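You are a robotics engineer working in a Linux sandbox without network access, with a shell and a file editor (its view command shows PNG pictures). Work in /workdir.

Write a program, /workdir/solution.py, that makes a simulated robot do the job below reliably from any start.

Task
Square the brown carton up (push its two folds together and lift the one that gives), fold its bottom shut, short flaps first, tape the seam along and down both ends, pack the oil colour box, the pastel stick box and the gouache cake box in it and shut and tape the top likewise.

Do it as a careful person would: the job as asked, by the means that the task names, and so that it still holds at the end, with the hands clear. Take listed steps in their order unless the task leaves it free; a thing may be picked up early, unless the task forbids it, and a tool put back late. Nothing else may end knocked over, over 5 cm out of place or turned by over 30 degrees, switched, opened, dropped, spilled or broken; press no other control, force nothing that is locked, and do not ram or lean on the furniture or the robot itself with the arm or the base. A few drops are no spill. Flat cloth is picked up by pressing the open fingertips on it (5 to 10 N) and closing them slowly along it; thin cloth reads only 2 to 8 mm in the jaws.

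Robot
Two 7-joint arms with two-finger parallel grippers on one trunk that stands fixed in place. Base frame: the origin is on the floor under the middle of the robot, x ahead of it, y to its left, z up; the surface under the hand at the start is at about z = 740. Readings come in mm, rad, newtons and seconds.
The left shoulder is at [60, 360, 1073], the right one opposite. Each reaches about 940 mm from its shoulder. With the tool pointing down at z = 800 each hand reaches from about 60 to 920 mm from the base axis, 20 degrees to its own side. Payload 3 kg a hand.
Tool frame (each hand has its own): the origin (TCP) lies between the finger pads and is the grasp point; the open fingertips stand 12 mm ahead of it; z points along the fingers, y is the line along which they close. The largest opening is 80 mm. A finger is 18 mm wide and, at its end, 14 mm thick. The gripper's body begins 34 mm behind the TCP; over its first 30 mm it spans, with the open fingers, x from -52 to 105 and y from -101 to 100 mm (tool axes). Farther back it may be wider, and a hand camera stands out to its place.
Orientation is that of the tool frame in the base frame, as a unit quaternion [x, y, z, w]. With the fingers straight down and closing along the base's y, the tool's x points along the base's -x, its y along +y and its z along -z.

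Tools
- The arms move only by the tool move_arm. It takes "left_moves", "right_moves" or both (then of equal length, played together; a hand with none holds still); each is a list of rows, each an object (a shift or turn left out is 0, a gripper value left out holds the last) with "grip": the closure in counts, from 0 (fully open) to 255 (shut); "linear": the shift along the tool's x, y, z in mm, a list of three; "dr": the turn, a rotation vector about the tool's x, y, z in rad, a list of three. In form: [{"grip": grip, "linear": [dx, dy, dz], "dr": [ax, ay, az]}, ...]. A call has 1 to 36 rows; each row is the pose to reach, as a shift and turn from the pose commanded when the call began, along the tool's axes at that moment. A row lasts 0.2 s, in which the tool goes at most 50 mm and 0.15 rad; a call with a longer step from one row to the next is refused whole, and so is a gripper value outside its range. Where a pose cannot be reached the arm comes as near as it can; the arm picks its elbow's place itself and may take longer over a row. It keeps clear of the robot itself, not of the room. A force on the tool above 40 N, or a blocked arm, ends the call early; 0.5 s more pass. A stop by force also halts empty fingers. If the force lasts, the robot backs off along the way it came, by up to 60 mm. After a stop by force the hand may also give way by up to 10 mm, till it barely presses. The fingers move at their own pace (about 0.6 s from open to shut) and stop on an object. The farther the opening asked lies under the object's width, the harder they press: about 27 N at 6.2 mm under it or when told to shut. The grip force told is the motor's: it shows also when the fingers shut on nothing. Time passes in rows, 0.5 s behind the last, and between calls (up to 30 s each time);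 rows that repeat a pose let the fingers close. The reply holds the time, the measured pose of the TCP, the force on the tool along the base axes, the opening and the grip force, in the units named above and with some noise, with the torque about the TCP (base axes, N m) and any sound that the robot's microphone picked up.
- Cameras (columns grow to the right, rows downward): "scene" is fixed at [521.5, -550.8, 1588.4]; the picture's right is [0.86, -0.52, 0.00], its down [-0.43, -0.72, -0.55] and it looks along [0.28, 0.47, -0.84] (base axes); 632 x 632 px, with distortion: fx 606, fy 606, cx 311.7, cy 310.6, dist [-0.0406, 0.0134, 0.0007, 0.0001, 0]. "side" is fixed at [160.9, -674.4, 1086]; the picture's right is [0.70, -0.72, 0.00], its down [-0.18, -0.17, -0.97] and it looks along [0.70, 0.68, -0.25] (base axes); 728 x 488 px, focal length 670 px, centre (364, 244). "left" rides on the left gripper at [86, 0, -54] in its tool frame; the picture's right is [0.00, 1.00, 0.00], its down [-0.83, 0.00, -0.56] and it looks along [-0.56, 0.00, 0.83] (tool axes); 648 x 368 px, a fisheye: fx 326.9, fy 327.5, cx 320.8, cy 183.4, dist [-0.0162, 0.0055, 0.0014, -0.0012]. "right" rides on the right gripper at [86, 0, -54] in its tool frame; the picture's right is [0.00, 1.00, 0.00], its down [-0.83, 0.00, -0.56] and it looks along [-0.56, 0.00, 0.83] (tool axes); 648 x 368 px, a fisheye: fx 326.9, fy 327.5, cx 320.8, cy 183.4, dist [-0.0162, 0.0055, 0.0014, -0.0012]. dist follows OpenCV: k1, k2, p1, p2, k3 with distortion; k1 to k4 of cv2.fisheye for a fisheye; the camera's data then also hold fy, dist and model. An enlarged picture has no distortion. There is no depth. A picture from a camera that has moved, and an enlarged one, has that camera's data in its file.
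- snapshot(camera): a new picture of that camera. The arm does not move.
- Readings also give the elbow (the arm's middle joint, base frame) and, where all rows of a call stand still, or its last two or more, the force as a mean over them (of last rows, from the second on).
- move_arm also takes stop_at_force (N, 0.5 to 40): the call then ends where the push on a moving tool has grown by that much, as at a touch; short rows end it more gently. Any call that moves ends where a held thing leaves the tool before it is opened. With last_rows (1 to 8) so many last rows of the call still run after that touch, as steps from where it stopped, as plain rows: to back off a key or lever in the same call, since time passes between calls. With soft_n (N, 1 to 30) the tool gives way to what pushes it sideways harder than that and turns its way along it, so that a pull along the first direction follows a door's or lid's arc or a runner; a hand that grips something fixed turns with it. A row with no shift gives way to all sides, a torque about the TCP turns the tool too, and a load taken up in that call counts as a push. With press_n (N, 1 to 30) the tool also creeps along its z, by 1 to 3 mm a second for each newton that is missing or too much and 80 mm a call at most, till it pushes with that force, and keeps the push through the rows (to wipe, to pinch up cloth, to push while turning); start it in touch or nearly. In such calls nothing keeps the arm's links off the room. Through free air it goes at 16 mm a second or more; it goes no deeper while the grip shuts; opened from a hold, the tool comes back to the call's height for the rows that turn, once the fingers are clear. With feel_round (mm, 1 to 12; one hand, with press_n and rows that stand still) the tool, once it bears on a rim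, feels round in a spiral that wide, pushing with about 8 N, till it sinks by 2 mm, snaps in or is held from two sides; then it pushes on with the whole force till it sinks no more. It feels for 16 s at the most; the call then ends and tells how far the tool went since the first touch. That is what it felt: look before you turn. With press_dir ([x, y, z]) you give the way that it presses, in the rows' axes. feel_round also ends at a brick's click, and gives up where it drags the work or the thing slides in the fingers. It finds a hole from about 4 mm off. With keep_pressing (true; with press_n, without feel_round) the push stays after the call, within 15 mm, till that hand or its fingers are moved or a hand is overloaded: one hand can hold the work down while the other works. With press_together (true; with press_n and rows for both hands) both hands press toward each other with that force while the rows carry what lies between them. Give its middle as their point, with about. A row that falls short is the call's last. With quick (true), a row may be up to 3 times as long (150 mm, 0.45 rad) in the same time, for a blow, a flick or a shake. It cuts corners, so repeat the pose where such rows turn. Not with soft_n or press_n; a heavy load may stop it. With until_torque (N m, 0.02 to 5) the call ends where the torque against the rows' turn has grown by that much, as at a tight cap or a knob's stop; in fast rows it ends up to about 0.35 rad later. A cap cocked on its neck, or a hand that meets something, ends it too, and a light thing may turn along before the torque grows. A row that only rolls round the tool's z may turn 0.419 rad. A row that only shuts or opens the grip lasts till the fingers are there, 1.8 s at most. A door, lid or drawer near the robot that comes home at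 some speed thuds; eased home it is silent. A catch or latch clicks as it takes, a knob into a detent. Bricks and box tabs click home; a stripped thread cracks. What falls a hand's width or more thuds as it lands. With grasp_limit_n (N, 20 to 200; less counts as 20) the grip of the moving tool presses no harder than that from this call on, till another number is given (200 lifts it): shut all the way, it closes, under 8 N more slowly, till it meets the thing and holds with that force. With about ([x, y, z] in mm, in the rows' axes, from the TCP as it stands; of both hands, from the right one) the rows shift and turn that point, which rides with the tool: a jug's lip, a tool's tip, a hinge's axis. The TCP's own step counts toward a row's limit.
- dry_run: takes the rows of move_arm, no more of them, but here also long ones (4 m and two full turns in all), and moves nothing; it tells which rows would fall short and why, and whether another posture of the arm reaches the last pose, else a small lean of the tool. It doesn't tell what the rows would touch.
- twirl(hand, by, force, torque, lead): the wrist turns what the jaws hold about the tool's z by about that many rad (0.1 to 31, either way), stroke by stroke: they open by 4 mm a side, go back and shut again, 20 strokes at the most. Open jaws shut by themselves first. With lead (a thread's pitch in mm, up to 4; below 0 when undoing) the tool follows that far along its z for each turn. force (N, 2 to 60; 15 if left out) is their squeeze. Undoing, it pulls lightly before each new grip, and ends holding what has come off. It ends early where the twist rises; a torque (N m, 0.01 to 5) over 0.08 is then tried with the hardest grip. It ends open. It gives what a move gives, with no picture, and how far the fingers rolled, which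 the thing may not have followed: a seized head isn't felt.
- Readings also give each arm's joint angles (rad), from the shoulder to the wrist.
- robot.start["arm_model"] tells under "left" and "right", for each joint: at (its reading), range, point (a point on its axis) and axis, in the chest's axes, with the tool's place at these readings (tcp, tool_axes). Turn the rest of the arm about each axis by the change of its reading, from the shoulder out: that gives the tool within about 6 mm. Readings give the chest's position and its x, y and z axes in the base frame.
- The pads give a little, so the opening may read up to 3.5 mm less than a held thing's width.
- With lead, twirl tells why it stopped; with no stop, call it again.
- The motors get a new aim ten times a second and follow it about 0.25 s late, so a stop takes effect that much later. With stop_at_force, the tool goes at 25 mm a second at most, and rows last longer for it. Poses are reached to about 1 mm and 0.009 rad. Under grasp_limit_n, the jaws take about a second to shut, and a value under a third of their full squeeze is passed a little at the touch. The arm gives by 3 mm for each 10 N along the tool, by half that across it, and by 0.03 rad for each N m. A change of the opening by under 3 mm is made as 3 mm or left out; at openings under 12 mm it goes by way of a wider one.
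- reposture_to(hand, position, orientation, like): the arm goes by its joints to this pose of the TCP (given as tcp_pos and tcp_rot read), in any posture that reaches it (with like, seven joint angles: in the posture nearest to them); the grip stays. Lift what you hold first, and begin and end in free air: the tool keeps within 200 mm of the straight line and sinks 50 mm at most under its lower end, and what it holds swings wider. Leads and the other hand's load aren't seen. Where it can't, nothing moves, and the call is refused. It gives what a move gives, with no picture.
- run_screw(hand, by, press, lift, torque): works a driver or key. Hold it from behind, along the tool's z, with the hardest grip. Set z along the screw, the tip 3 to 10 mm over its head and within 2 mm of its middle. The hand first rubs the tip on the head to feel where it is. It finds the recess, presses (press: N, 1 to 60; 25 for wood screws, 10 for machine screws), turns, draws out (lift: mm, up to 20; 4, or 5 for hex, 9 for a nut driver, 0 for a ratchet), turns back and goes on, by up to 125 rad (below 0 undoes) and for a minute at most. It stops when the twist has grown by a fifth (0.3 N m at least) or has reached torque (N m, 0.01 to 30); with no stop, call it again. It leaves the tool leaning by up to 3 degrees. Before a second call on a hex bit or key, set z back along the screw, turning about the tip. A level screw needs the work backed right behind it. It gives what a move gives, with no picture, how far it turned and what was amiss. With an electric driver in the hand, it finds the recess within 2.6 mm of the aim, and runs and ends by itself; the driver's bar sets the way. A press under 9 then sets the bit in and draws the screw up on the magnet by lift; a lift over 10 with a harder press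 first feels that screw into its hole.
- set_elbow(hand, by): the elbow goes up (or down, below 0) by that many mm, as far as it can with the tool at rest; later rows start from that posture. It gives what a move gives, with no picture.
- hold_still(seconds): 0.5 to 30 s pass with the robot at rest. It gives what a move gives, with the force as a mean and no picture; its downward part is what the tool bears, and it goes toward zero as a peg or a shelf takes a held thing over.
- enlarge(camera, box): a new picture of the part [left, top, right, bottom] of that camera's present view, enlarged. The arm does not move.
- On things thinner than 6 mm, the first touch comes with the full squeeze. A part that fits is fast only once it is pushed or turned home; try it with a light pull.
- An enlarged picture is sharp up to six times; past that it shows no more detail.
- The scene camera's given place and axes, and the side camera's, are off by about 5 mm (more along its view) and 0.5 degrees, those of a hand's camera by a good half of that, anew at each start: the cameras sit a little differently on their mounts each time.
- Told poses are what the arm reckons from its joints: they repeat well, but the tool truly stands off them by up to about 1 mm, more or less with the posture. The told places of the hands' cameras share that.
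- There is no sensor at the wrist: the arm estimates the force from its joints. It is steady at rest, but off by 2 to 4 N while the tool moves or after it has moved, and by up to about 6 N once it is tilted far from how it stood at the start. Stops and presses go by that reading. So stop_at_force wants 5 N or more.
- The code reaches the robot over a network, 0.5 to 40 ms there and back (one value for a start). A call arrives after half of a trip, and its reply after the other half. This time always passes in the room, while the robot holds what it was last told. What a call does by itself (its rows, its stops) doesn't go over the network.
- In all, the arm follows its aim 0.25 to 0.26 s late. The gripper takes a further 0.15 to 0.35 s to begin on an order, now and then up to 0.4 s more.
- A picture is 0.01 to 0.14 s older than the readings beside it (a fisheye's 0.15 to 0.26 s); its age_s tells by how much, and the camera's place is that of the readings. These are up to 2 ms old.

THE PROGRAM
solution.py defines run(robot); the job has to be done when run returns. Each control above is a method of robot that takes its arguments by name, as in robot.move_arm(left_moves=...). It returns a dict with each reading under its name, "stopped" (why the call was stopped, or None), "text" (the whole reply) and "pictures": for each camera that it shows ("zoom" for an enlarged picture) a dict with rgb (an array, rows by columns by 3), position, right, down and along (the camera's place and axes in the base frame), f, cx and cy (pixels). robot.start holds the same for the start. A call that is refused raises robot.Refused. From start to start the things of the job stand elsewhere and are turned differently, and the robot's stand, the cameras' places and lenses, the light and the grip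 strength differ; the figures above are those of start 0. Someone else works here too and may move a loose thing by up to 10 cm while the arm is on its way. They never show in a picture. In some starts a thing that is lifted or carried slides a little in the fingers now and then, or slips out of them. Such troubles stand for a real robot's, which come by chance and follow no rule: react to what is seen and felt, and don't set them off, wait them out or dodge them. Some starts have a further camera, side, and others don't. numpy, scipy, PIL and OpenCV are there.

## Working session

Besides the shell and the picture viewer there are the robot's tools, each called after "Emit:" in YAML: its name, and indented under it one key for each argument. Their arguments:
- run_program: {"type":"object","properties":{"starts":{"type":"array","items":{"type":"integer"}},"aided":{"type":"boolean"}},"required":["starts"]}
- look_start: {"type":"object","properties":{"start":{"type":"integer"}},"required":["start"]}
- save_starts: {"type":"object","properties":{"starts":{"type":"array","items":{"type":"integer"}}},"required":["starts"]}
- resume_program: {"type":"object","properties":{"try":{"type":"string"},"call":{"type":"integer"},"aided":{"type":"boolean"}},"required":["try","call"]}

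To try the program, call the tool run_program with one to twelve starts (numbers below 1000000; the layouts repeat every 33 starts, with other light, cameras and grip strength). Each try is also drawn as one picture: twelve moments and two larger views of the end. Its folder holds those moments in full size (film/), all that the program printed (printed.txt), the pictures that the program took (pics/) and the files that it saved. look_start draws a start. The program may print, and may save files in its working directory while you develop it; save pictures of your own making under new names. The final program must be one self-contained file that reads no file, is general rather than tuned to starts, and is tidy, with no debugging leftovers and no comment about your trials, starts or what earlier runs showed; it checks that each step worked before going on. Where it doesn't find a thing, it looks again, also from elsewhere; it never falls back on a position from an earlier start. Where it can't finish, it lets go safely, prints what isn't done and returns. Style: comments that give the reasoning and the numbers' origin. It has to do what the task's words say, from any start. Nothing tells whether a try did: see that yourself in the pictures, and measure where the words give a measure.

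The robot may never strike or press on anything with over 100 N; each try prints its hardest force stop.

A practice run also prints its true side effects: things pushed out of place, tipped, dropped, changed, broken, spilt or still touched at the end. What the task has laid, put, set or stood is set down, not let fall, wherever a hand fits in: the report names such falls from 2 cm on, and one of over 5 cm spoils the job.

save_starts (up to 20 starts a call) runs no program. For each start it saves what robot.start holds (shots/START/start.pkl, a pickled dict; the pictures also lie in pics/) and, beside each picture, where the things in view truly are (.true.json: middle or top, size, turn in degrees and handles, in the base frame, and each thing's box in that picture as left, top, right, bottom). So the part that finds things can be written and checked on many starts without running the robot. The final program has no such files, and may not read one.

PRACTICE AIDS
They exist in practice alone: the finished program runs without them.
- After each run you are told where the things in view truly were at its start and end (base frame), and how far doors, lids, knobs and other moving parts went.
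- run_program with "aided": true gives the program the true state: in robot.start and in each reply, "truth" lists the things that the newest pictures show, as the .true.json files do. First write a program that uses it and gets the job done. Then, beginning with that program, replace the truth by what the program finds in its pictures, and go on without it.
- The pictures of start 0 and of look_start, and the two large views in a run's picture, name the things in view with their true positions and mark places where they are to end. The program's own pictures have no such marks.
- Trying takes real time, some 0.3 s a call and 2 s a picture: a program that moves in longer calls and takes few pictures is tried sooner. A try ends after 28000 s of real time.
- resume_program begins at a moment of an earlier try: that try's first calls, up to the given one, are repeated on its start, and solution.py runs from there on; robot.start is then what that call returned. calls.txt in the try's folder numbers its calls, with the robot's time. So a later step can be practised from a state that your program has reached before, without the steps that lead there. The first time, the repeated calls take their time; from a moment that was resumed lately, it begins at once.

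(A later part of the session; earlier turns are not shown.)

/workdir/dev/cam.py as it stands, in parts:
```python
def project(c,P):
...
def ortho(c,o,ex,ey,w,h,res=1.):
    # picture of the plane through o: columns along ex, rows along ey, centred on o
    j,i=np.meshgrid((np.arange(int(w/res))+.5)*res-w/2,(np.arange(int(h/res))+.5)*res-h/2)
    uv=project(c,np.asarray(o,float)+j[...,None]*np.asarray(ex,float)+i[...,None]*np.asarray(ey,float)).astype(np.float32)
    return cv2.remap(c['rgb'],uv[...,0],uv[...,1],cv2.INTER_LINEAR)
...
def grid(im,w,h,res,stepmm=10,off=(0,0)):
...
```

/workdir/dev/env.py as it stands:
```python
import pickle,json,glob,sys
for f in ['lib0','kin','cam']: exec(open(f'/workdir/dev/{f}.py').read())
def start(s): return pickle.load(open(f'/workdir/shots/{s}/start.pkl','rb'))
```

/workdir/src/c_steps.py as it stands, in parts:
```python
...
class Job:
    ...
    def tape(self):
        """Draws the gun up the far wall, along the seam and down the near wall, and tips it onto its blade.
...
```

```bash
cd /workdir
tail -4 runs/063_start18/log.txt | sed 's/  */ /g' | cut -c1-330; for d in runs/063_* runs/044* runs/047* runs/051*; do echo $d $(ls $d/obs | sed 's/.pkl//' | tr '\n' ' '); done; cat dev/cam.py
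cat > dev/ob.py <<'E'
import pickle,sys,glob,numpy as np
from PIL import Image, ImageDraw
# ob.py cols width run:idx[:hand] ...
cols,w=int(sys.argv[1]),int(sys.argv[2]); ims=[]
for a in sys.argv[3:]:
    p=a.split(':'); f=glob.glob(f'/workdir/runs/{p[0]}*/obs/{int(p[1]):03d}_*')[0]; o=pickle.load(open(f,'rb'))
    for q in o['pics']:
        if len(p)>2 and q['hand'][0]!=p[2]: continue
        i=Image.fromarray(q['rgb']); i=i.resize((w,i.height*w//i.width),Image.LANCZOS); ImageDraw.Draw(i).text((3,3),a+' '+q['hand'],fill=(255,255,0)); ims.append(i)
h=ims[0].height; W=Image.new('RGB',(cols*w,h*((len(ims)+cols-1)//cols)))
for k,i in enumerate(ims): W.paste(i,(k%cols*w,k//cols*h))
W.save('/workdir/tmp/a.png')
E
python3 dev/ob.py 3 540 063_start27:1 063_start27:2 063_start27:3 063_start26:1 063_start26:2 063_start26:3
```

```text
462.2 pack:950 L[ 648.4 249.3 1001.4]F[2.4 0.6 0.7]o80m53 C[631 2 790] y-6.0 t90 phi87 b 90 90 nan 90 t 0 0 -23 -24
464.7 pick:424 L[661.6 254.8 860.1]F[ 0.5 -0.5 0.3]o64m6 C[631 2 790] y-6.0 t90 phi87 b 90 90 90 90 t 0 0 -23 -24 [-147 -26 160 127 21 6 -183]
466.6 pick:433 L[662.8 257.3 791.1]F[2.6 0.1 1.5]o64m2 C[631 2 790] y-6.0 t90 phi87 b 90 90 90 90 t 0 0 -23 -24 [-147 -37 164 121 50 2 -208]
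468.1 pick:434 L[663.5 256.5 776.4]F[2.1 0.7 1. ]o64m1 C[631 2 790] y-6.0 t90 phi87 b 90 90 90 90 t 0 0 -23 -24 left hand out of reach, approached as far as the arm can: row 3 (row 3: joint 3, 7 at its end (1 is at the shoulder); short by 9.0 mm and 0. [-147 -40 164 119 52 1 -209]
runs/063_start0 001_survey 002_survey 003_survey 004_box 005_box 006_box 007_box 008_box 009_box 010_box 011_box 012_box 013_box 014_flat 015_flat 016_lying
runs/063_start18 001_survey 002_survey 003_survey 004_box 005_box 006_box 007_box 008_box 009_box 010_flat 011_flat 012_flat 013_flat 014_flat 015_lying 016_standing 017_standing 018_standing 019_standing 020_standing 021_standing 022_standing 023_gun 024_standing 025_tape 026_tape 027_standing 028_standing 029_box 030_standing 031_box 032_standing 033_box
runs/063_start26 001_survey 002_survey 003_survey
runs/063_start27 001_survey 002_survey 003_survey 004_box 005_box 006_box 007_box 008_box 009_box 010_box 011_box 012_flat 013_flat
runs/044_start23 001_survey 002_survey 003_survey 004_box 005_box 006_box 007_box 008_box 009_box 010_box 011_box 012_box 013_box 014_flat 015_flat
runs/047_start23 001_lying 002_standing 003_standing 004_standing 005_standing 006_standing 007_standing
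runs/051_start23 001_lying 002_standing 003_standing 004_standing 005_standing 006_standing 007_standing 008_gun 009_standing
def project(c,P):
    P=np.asarray(P,float); d=P-np.asarray(c['position'])
    x=d@np.asarray(c['right']); y=d@np.asarray(c['down']); z=d@np.asarray(c['along'])
    fy=c.get('fy',c['f']); k=c.get('dist')
    if c.get('model')=='fisheye':
        r=np.hypot(x,y)+1e-9; th=np.arctan2(r,z); t2=th*th
        g=th*(1+t2*(k[0]+t2*(k[1]+t2*(k[2]+t2*k[3]))))/r
        u,v=x*g,y*g
    else:
        z=np.maximum(z,1e-3); u,v=x/z,y/z
        if k is not None:
            r2=np.minimum(u*u+v*v,2); g=1+r2*(k[0]+r2*(k[1]+r2*k[4]))
            u,v=u*g+2*k[2]*u*v+k[3]*(r2+2*u*u), v*g+k[2]*(r2+2*v*v)+2*k[3]*u*v
    return np.stack([c['f']*u+c['cx'],fy*v+c['cy']],-1)
def ortho(c,o,ex,ey,w,h,res=1.):
    # picture of the plane through o: columns along ex, rows along ey, centred on o
    j,i=np.meshgrid((np.arange(int(w/res))+.5)*res-w/2,(np.arange(int(h/res))+.5)*res-h/2)
    uv=project(c,np.asarray(o,float)+j[...,None]*np.asarray(ex,float)+i[...,None]*np.asarray(ey,float)).astype(np.float32)
    return cv2.remap(c['rgb'],uv[...,0],uv[...,1],cv2.INTER_LINEAR)
def loadpic(f):
    import json
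    c=json.load(open(f+'.json')); c['rgb']=np.array(Image.open(f+'.png').convert('RGB')); return c
def grid(im,w,h,res,stepmm=10,off=(0,0)):
    im=im.copy()
    for x in np.arange(np.ceil((off[0]-w/2)/stepmm)*stepmm,off[0]+w/2,stepmm):
        X=int(round((x-off[0]+w/2)/res-.5)); cv2.line(im,(X,0),(X,im.shape[0]),(0,255,255) if x%50==0 else (90,140,140),1)
        if x%50==0 or stepmm<10 and x%10==0: cv2.putText(im,str(int(x)),(X+2,12),0,0.4,(255,255,0))
    for y in np.arange(np.ceil((off[1]-h/2)/stepmm)*stepmm,off[1]+h/2,stepmm):
        Y=int(round((y-off[1]+h/2)/res-.5)); cv2.line(im,(0,Y),(im.shape[1],Y),(0,255,255) if y%50==0 else (90,140,140),1)
        if y%50==0 or stepmm<10 and y%10==0: cv2.putText(im,str(int(y)),(2,Y-2),0,0.4,(255,255,0))
    return im
def campose(pos, along, right):
    a=unit(along); r=unit(np.asarray(right,float)-a*np.dot(right,a)); d=np.cross(a,r)
    Ct=np.column_stack([[0,1,0],unit([-0.827,0,-0.562]),unit([-0.562,0,0.827])])
    R=np.column_stack([r,d,a])@Ct.T
    return np.asarray(pos,float)-R@A(86,0,-54), R
```

View /workdir/tmp/a.png

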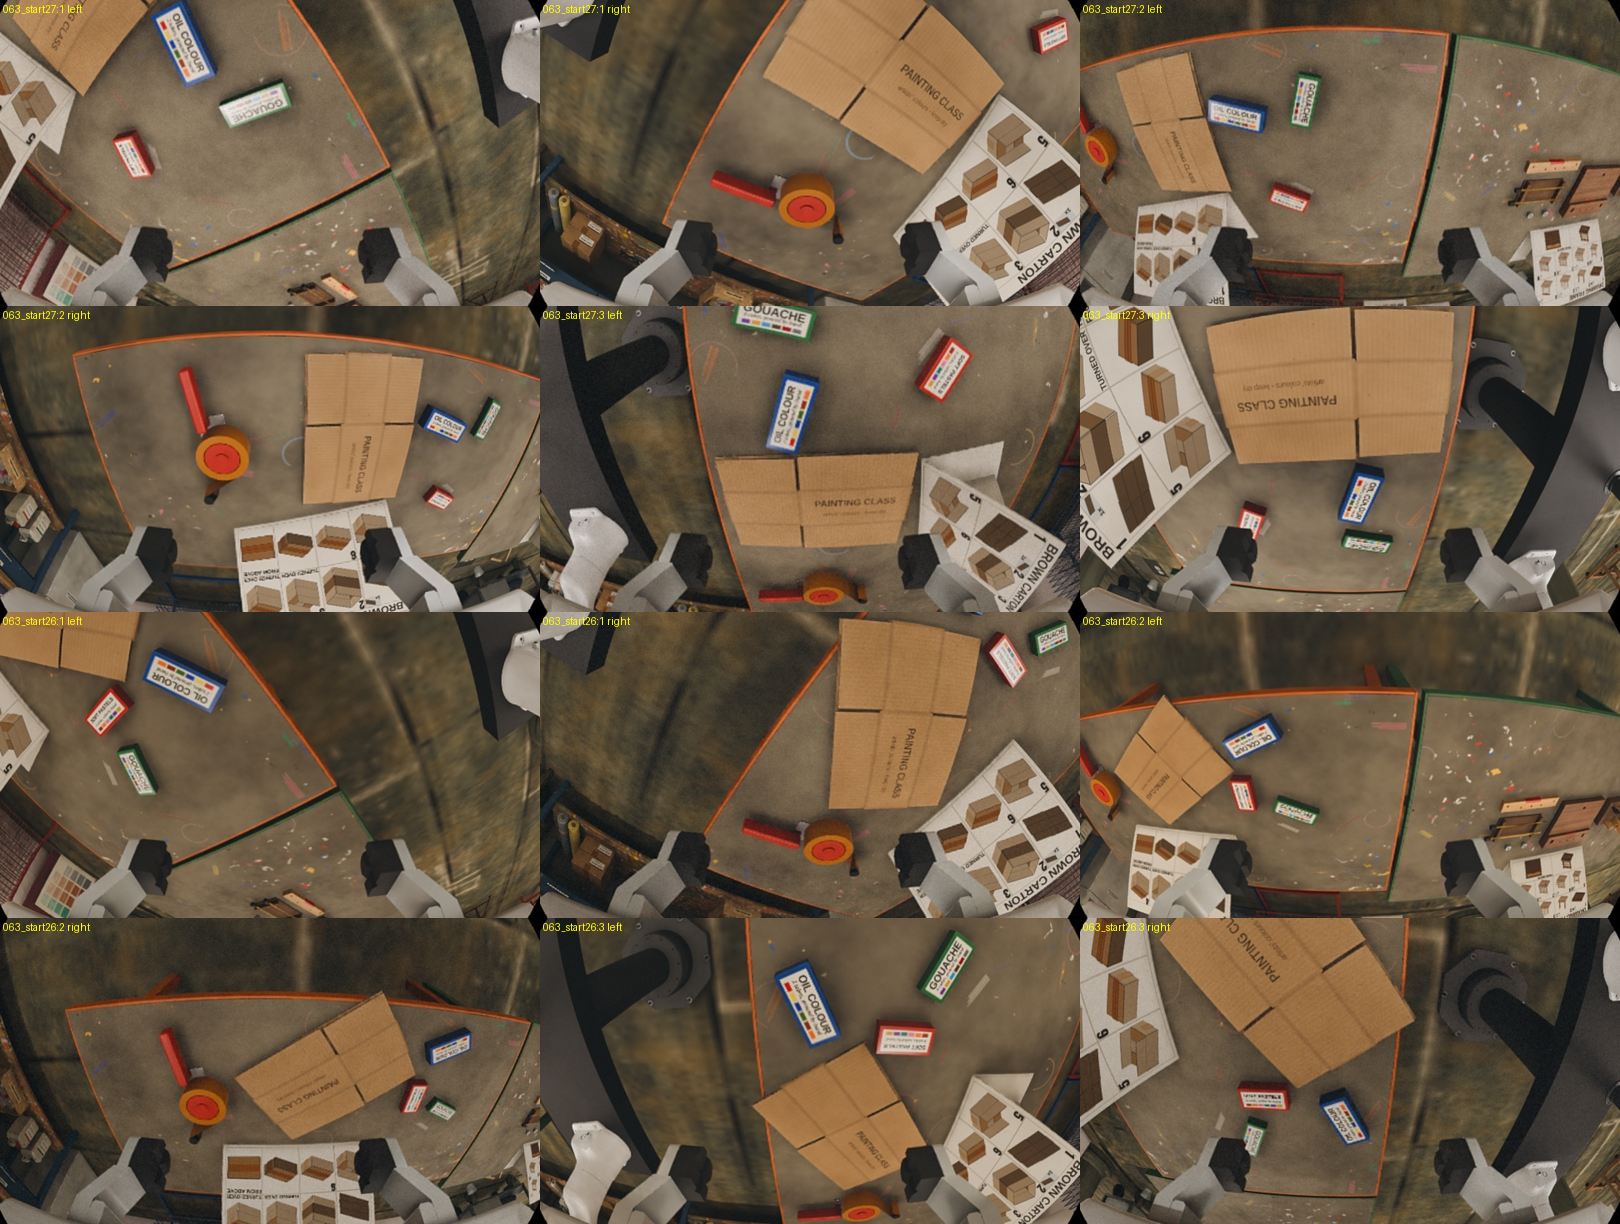

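```bash
cd /workdir; python3 dev/ob.py 3 540 063_start18:15 063_start18:16 063_start18:18 063_start18:21 063_start18:22 063_start18:30 063_start18:29
```

```text
(no output)
```

View /workdir/tmp/a.png

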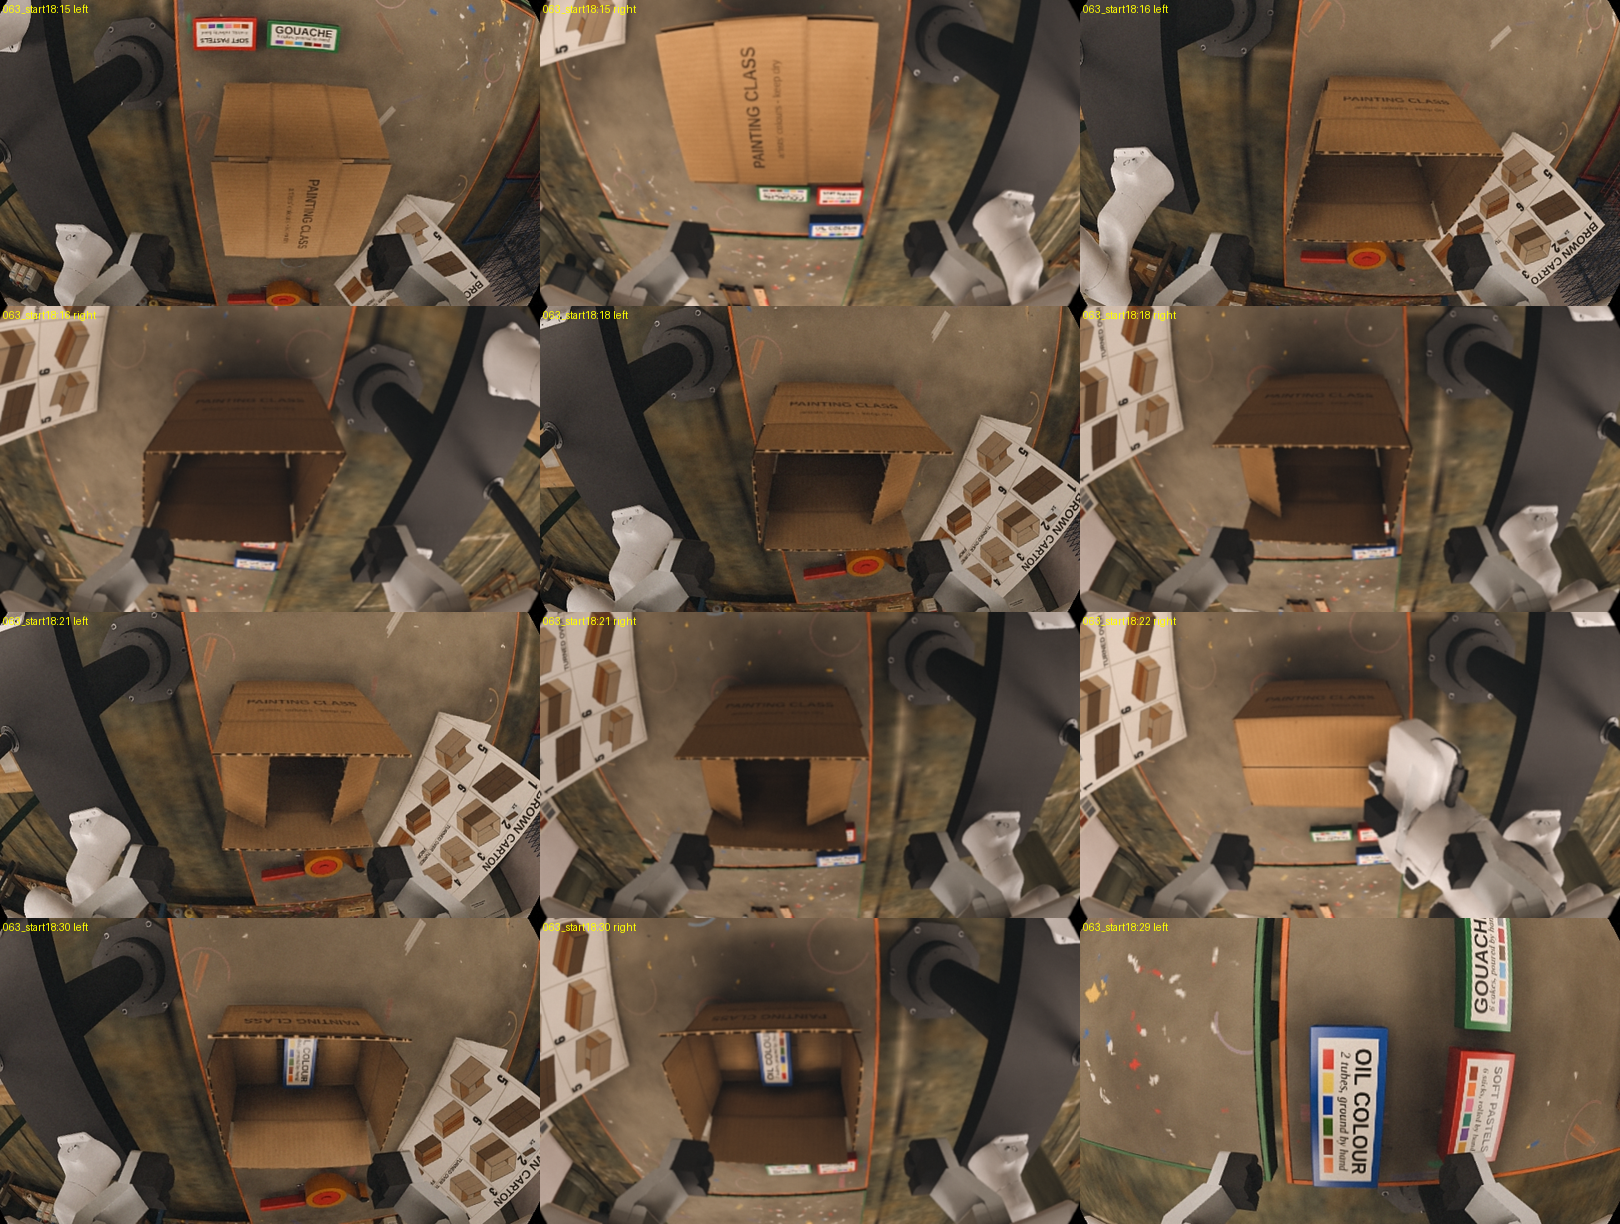

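```bash
cd /workdir; cat > tmp/cs.py <<'E'
exec(open('/workdir/dev/env.py').read())
np.set_printoptions(precision=2,suppress=True,linewidth=200)
rows=[]
for s in range(33):
    st=start(s); T={}
    for c in ('scene','left','right','side'):
        t=json.load(open(f'shots/{s}/pics/000_{c}.true.json')); t=t if isinstance(t,list) else t['things']
        T.update({x['name']:x for x in t})
    for h in ('left','right'):
        c=st['pictures'][h]; im=c['rgb'].astype(float)+4
        def samp(P):
            uv=project(c,P); ok=(uv[:,0]>3)&(uv[:,0]<644)&(uv[:,1]>3)&(uv[:,1]<260)
            v=im[uv[ok,1].astype(int),uv[ok,0].astype(int)]
            return np.column_stack([np.log(v[:,0]/v[:,1]),np.log(v[:,1]/v[:,2]),v[:,1]])
        g=np.stack(np.meshgrid(np.arange(570,820,5.),np.arange(-700,300,5.),[740.]),-1).reshape(-1,3)
        v=samp(g); t=np.median(v[v[:,0]<np.percentile(v[:,0],50)],0)
        w=T.get('brown carton back wall'); 
        if w is None: continue
        P=np.array(w['centre'])+np.random.uniform(-60,60,(200,3))*[1,1,0]; k=samp(P)
        if len(k)>50: rows.append([s,h=='right',*t,*np.median(k,0)])
R=np.array(rows); print(len(R))
for n,i in (('table a',2),('table b',3),('table G',4),('carton a',5),('carton b',6),('carton G',7)): print(n,np.percentile(R[:,i],[0,10,50,90,100]))
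print('da',np.percentile(R[:,5]-R[:,2],[0,10,50,90,100]),'db',np.percentile(R[:,6]-R[:,3],[0,10,50,90,100]),'gain',np.percentile(R[:,7]/R[:,4],[0,10,50,90,100]))
o=pickle.load(open(glob.glob('runs/063_start18/obs/016*')[0],'rb')); print({k:(v if k!='rgb' else 0) for k,v in o['pics'][0].items()})
E
python3 tmp/cs.py
python3 - <<'E'
import pickle,glob,numpy as np,cv2
from PIL import Image
out=[]
for f,k in (('063_start18/obs/016',1),('063_start26/obs/002',1),('055_start23/obs/018',0)):
    im=pickle.load(open(glob.glob('/workdir/runs/'+f+'*')[0],'rb'))['pics'][k]['rgb']
    L=np.log(cv2.GaussianBlur(im.astype(np.float32),(0,0),0.8)+4)
    a=L[...,0]-L[...,1]; b=L[...,1]-L[...,2]
    g=lambda x,lo,hi: np.repeat(np.clip((x-lo)/(hi-lo)*255,0,255).astype(np.uint8)[...,None],3,2)
    out.append(np.hstack([im,g(a,0,0.6),g(b,0,0.7)]))
Image.fromarray(np.vstack(out)).resize((1458,828)).save('/workdir/tmp/a.png')
E
```

```text
62
table a [0.03 0.08 0.13 0.19 0.24]
table b [0.12 0.15 0.21 0.26 0.3 ]
table G [ 71.   89.1 104.  126.9 152. ]
carton a [0.14 0.22 0.27 0.34 0.38]
carton b [0.21 0.26 0.38 0.45 0.49]
carton G [ 92.   116.1  134.25 153.   188.  ]
da [0.09 0.11 0.14 0.16 0.17] db [0.07 0.11 0.18 0.22 0.25] gain [1.06 1.19 1.28 1.39 1.45]
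{'position': array([ 533.4,  121.9, 1223.6]), 'right': array([ 0.99,  0.16, -0.  ]), 'down': array([ 0.14, -0.82,  0.56]), 'along': array([ 0.09, -0.55, -0.83]), 'f': 326.9, 'cx': 320.8, 'cy': 183.4, 'fy': 327.5, 'dist': array([-0.02,  0.01,  0.  , -0.  ]), 'model': 'fisheye', 'age_s': 0.228, 'rgb': 0, 'tool': (array([ 547.5,   36.7, 1168.4]), array([[-0.16,  0.99, -0.  ],
       [ 0.99,  0.16,  0.  ],
       [ 0.  , -0.  , -1.  ]])), 'hand': 'left'}
```

View /workdir/tmp/a.png

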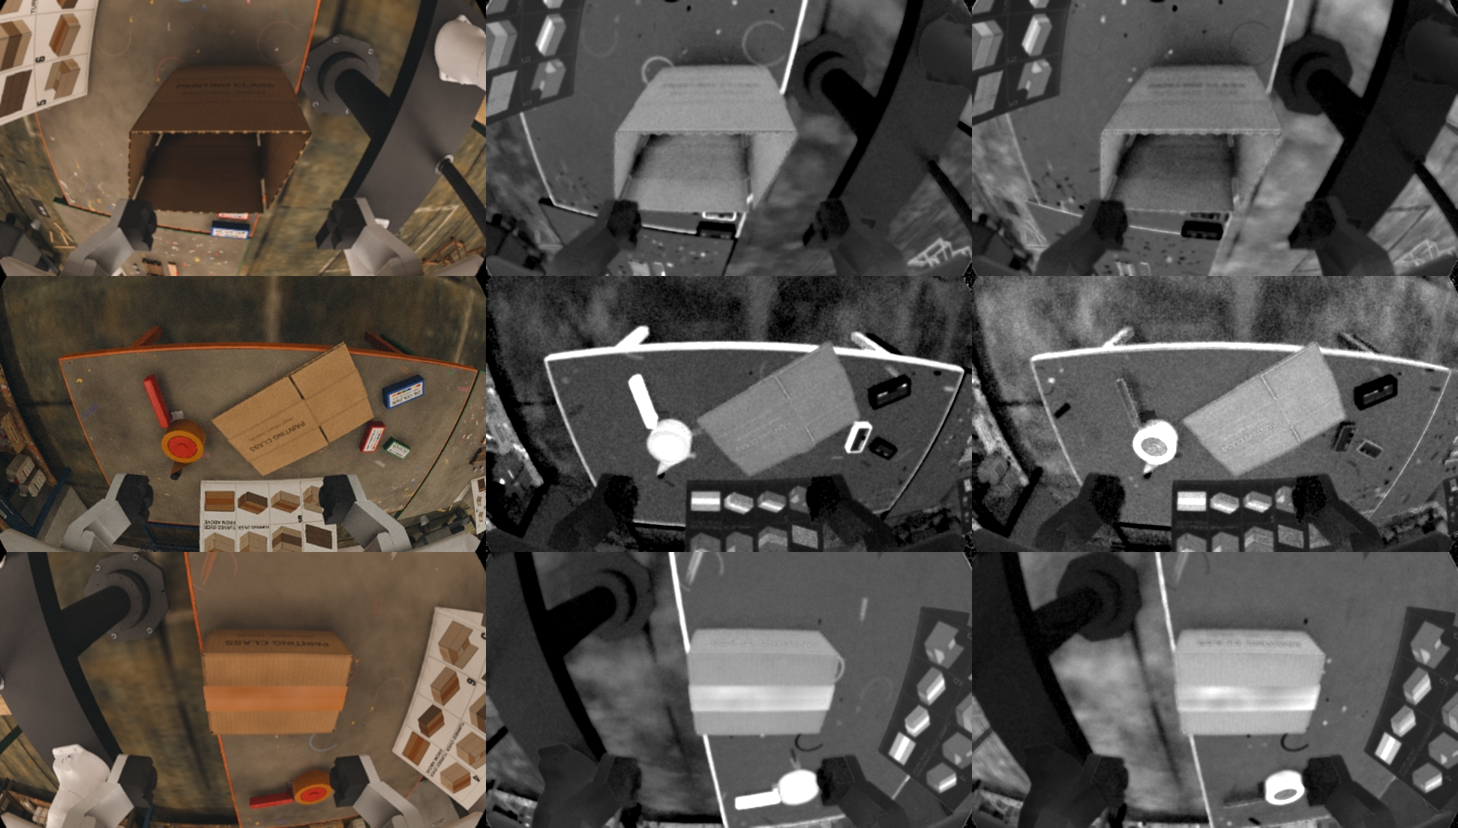

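```bash
cd /workdir; cat > tmp/g.py <<'E'
exec(open('/workdir/dev/env.py').read())
np.set_printoptions(precision=4,suppress=True,linewidth=200)
L=lambda f: pickle.load(open(glob.glob('/workdir/runs/'+f+'*')[0],'rb'))
o=L('063_start18/obs/021'); print(o['pics'][0]['position'],o['pics'][0]['right'],o['pics'][0]['tool'][1][0])
for n,t in o['truth'].items(): print(n,t['centre'],t['size'],t.get('foot_top_z'),t.get('pivot'))
out=[]
def tile(o,n,z,w,h,res=.4):
    t=o['truth'][n]; R=Rz(t['yaw']); im=ortho(o['pics'][0],[*t['centre'][:2],z],R[:,0],-R[:,1],w,h,res); return grid(im,w,h,res,10)
r=[]
for f,n,z in (('063_start18/obs/029','oil colour box',770),('063_start18/obs/031','pastel stick box',766),('063_start18/obs/033','gouache cake box',762)): r.append(tile(L(f),n,z,160,80,.32))
o=L('063_start18/obs/023'); print(o['truth']['red tape gun'])
a=np.hstack(r); b=np.hstack([tile(o,'red tape gun',z,337.5,157.5,.45) for z in (785,795)])
Image.fromarray(np.vstack([a,b[:,:a.shape[1]]])).save('tmp/a.png')
E
python3 tmp/g.py
```

```text
[ 600.   156.1 1222.2] [ 0.9941 -0.1076 -0.002 ] [ 0.1059  0.9944 -0.0027]
brown carton [635.0, 6.0, 864.0] [220.0, 96.0, 4.0] [816.0, 912.0] None
oil colour box [534.0, 360.0, 755.0] [125.0, 52.0, 30.0] [740.0, 770.0] NoneTraceback (most recent call last):
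  File "/workdir/tmp/g.py", line 5, in <module>
    for n,t in o['truth'].items(): print(n,t['centre'],t['size'],t.get('foot_top_z'),t.get('pivot'))
                                           ~^^^^^^^^^^
KeyError: 'centre'
```

View /workdir/tmp/a.png

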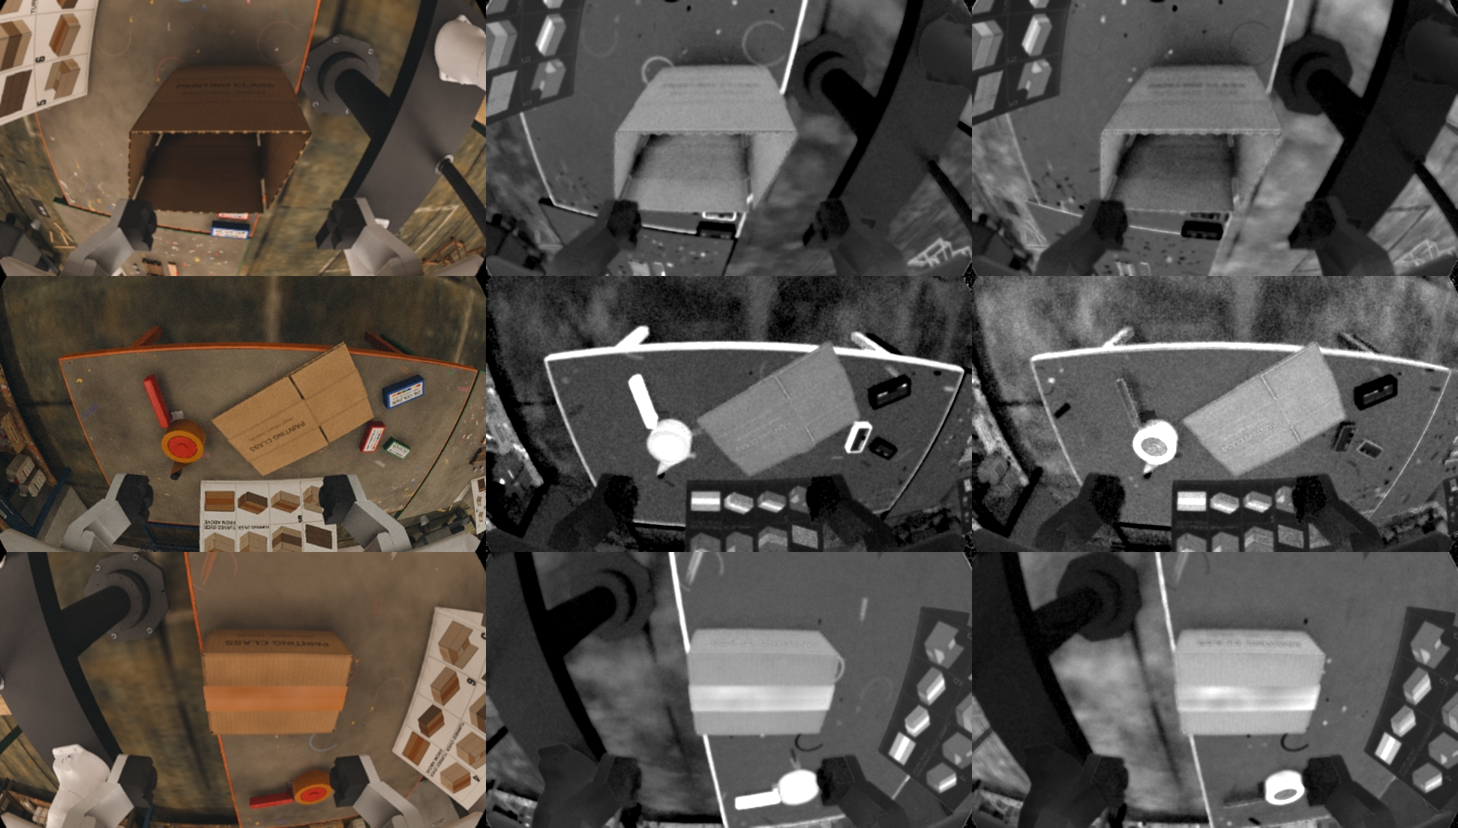

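```bash
cd /workdir; ls src dev runs | head -150
```

```text
dev:
callat
cam.py
cl.py
e1.py
env.py
fl.py
gn.py
kin.py
last.sh
lg
lib0.py
m
mk.sh
mont.py
ob.py
pk.py
pr
sq.py
summ.py
tail.py
x1.py

runs:
003_start0
004_start0
005_start0
006_start13
007_start13
008_start13
009_start13
010_start23
011_start23
012_start23
013_start23
014_start23
015_start23
016_start23
017_start23
018_start23
019_start23
020_start23
021_start23
022_start23
023_start23
024_start23
025_start23
026_start23
027_start23
028_start23
029_start23
030_start23
031_start23
032_start23
033_start23
034_start23
035_start23
036_start23
037_start23
038_start23
039_start23
040_start23
041_start23
042_start23
043_start23
044_start23
045_start23
046_start23
047_start23
048_start23
049_start23
050_start23
051_start23
052_start23
053_start23
054_start23
055_start23
056_start23
057_start23
058_start23
059_start23
060_start23
061_start23
062_start23
063_start0
063_start18
063_start26
063_start27

src:
a_base.py
b_truth.py
c_steps.py
y_run.py
z_dev.py
```

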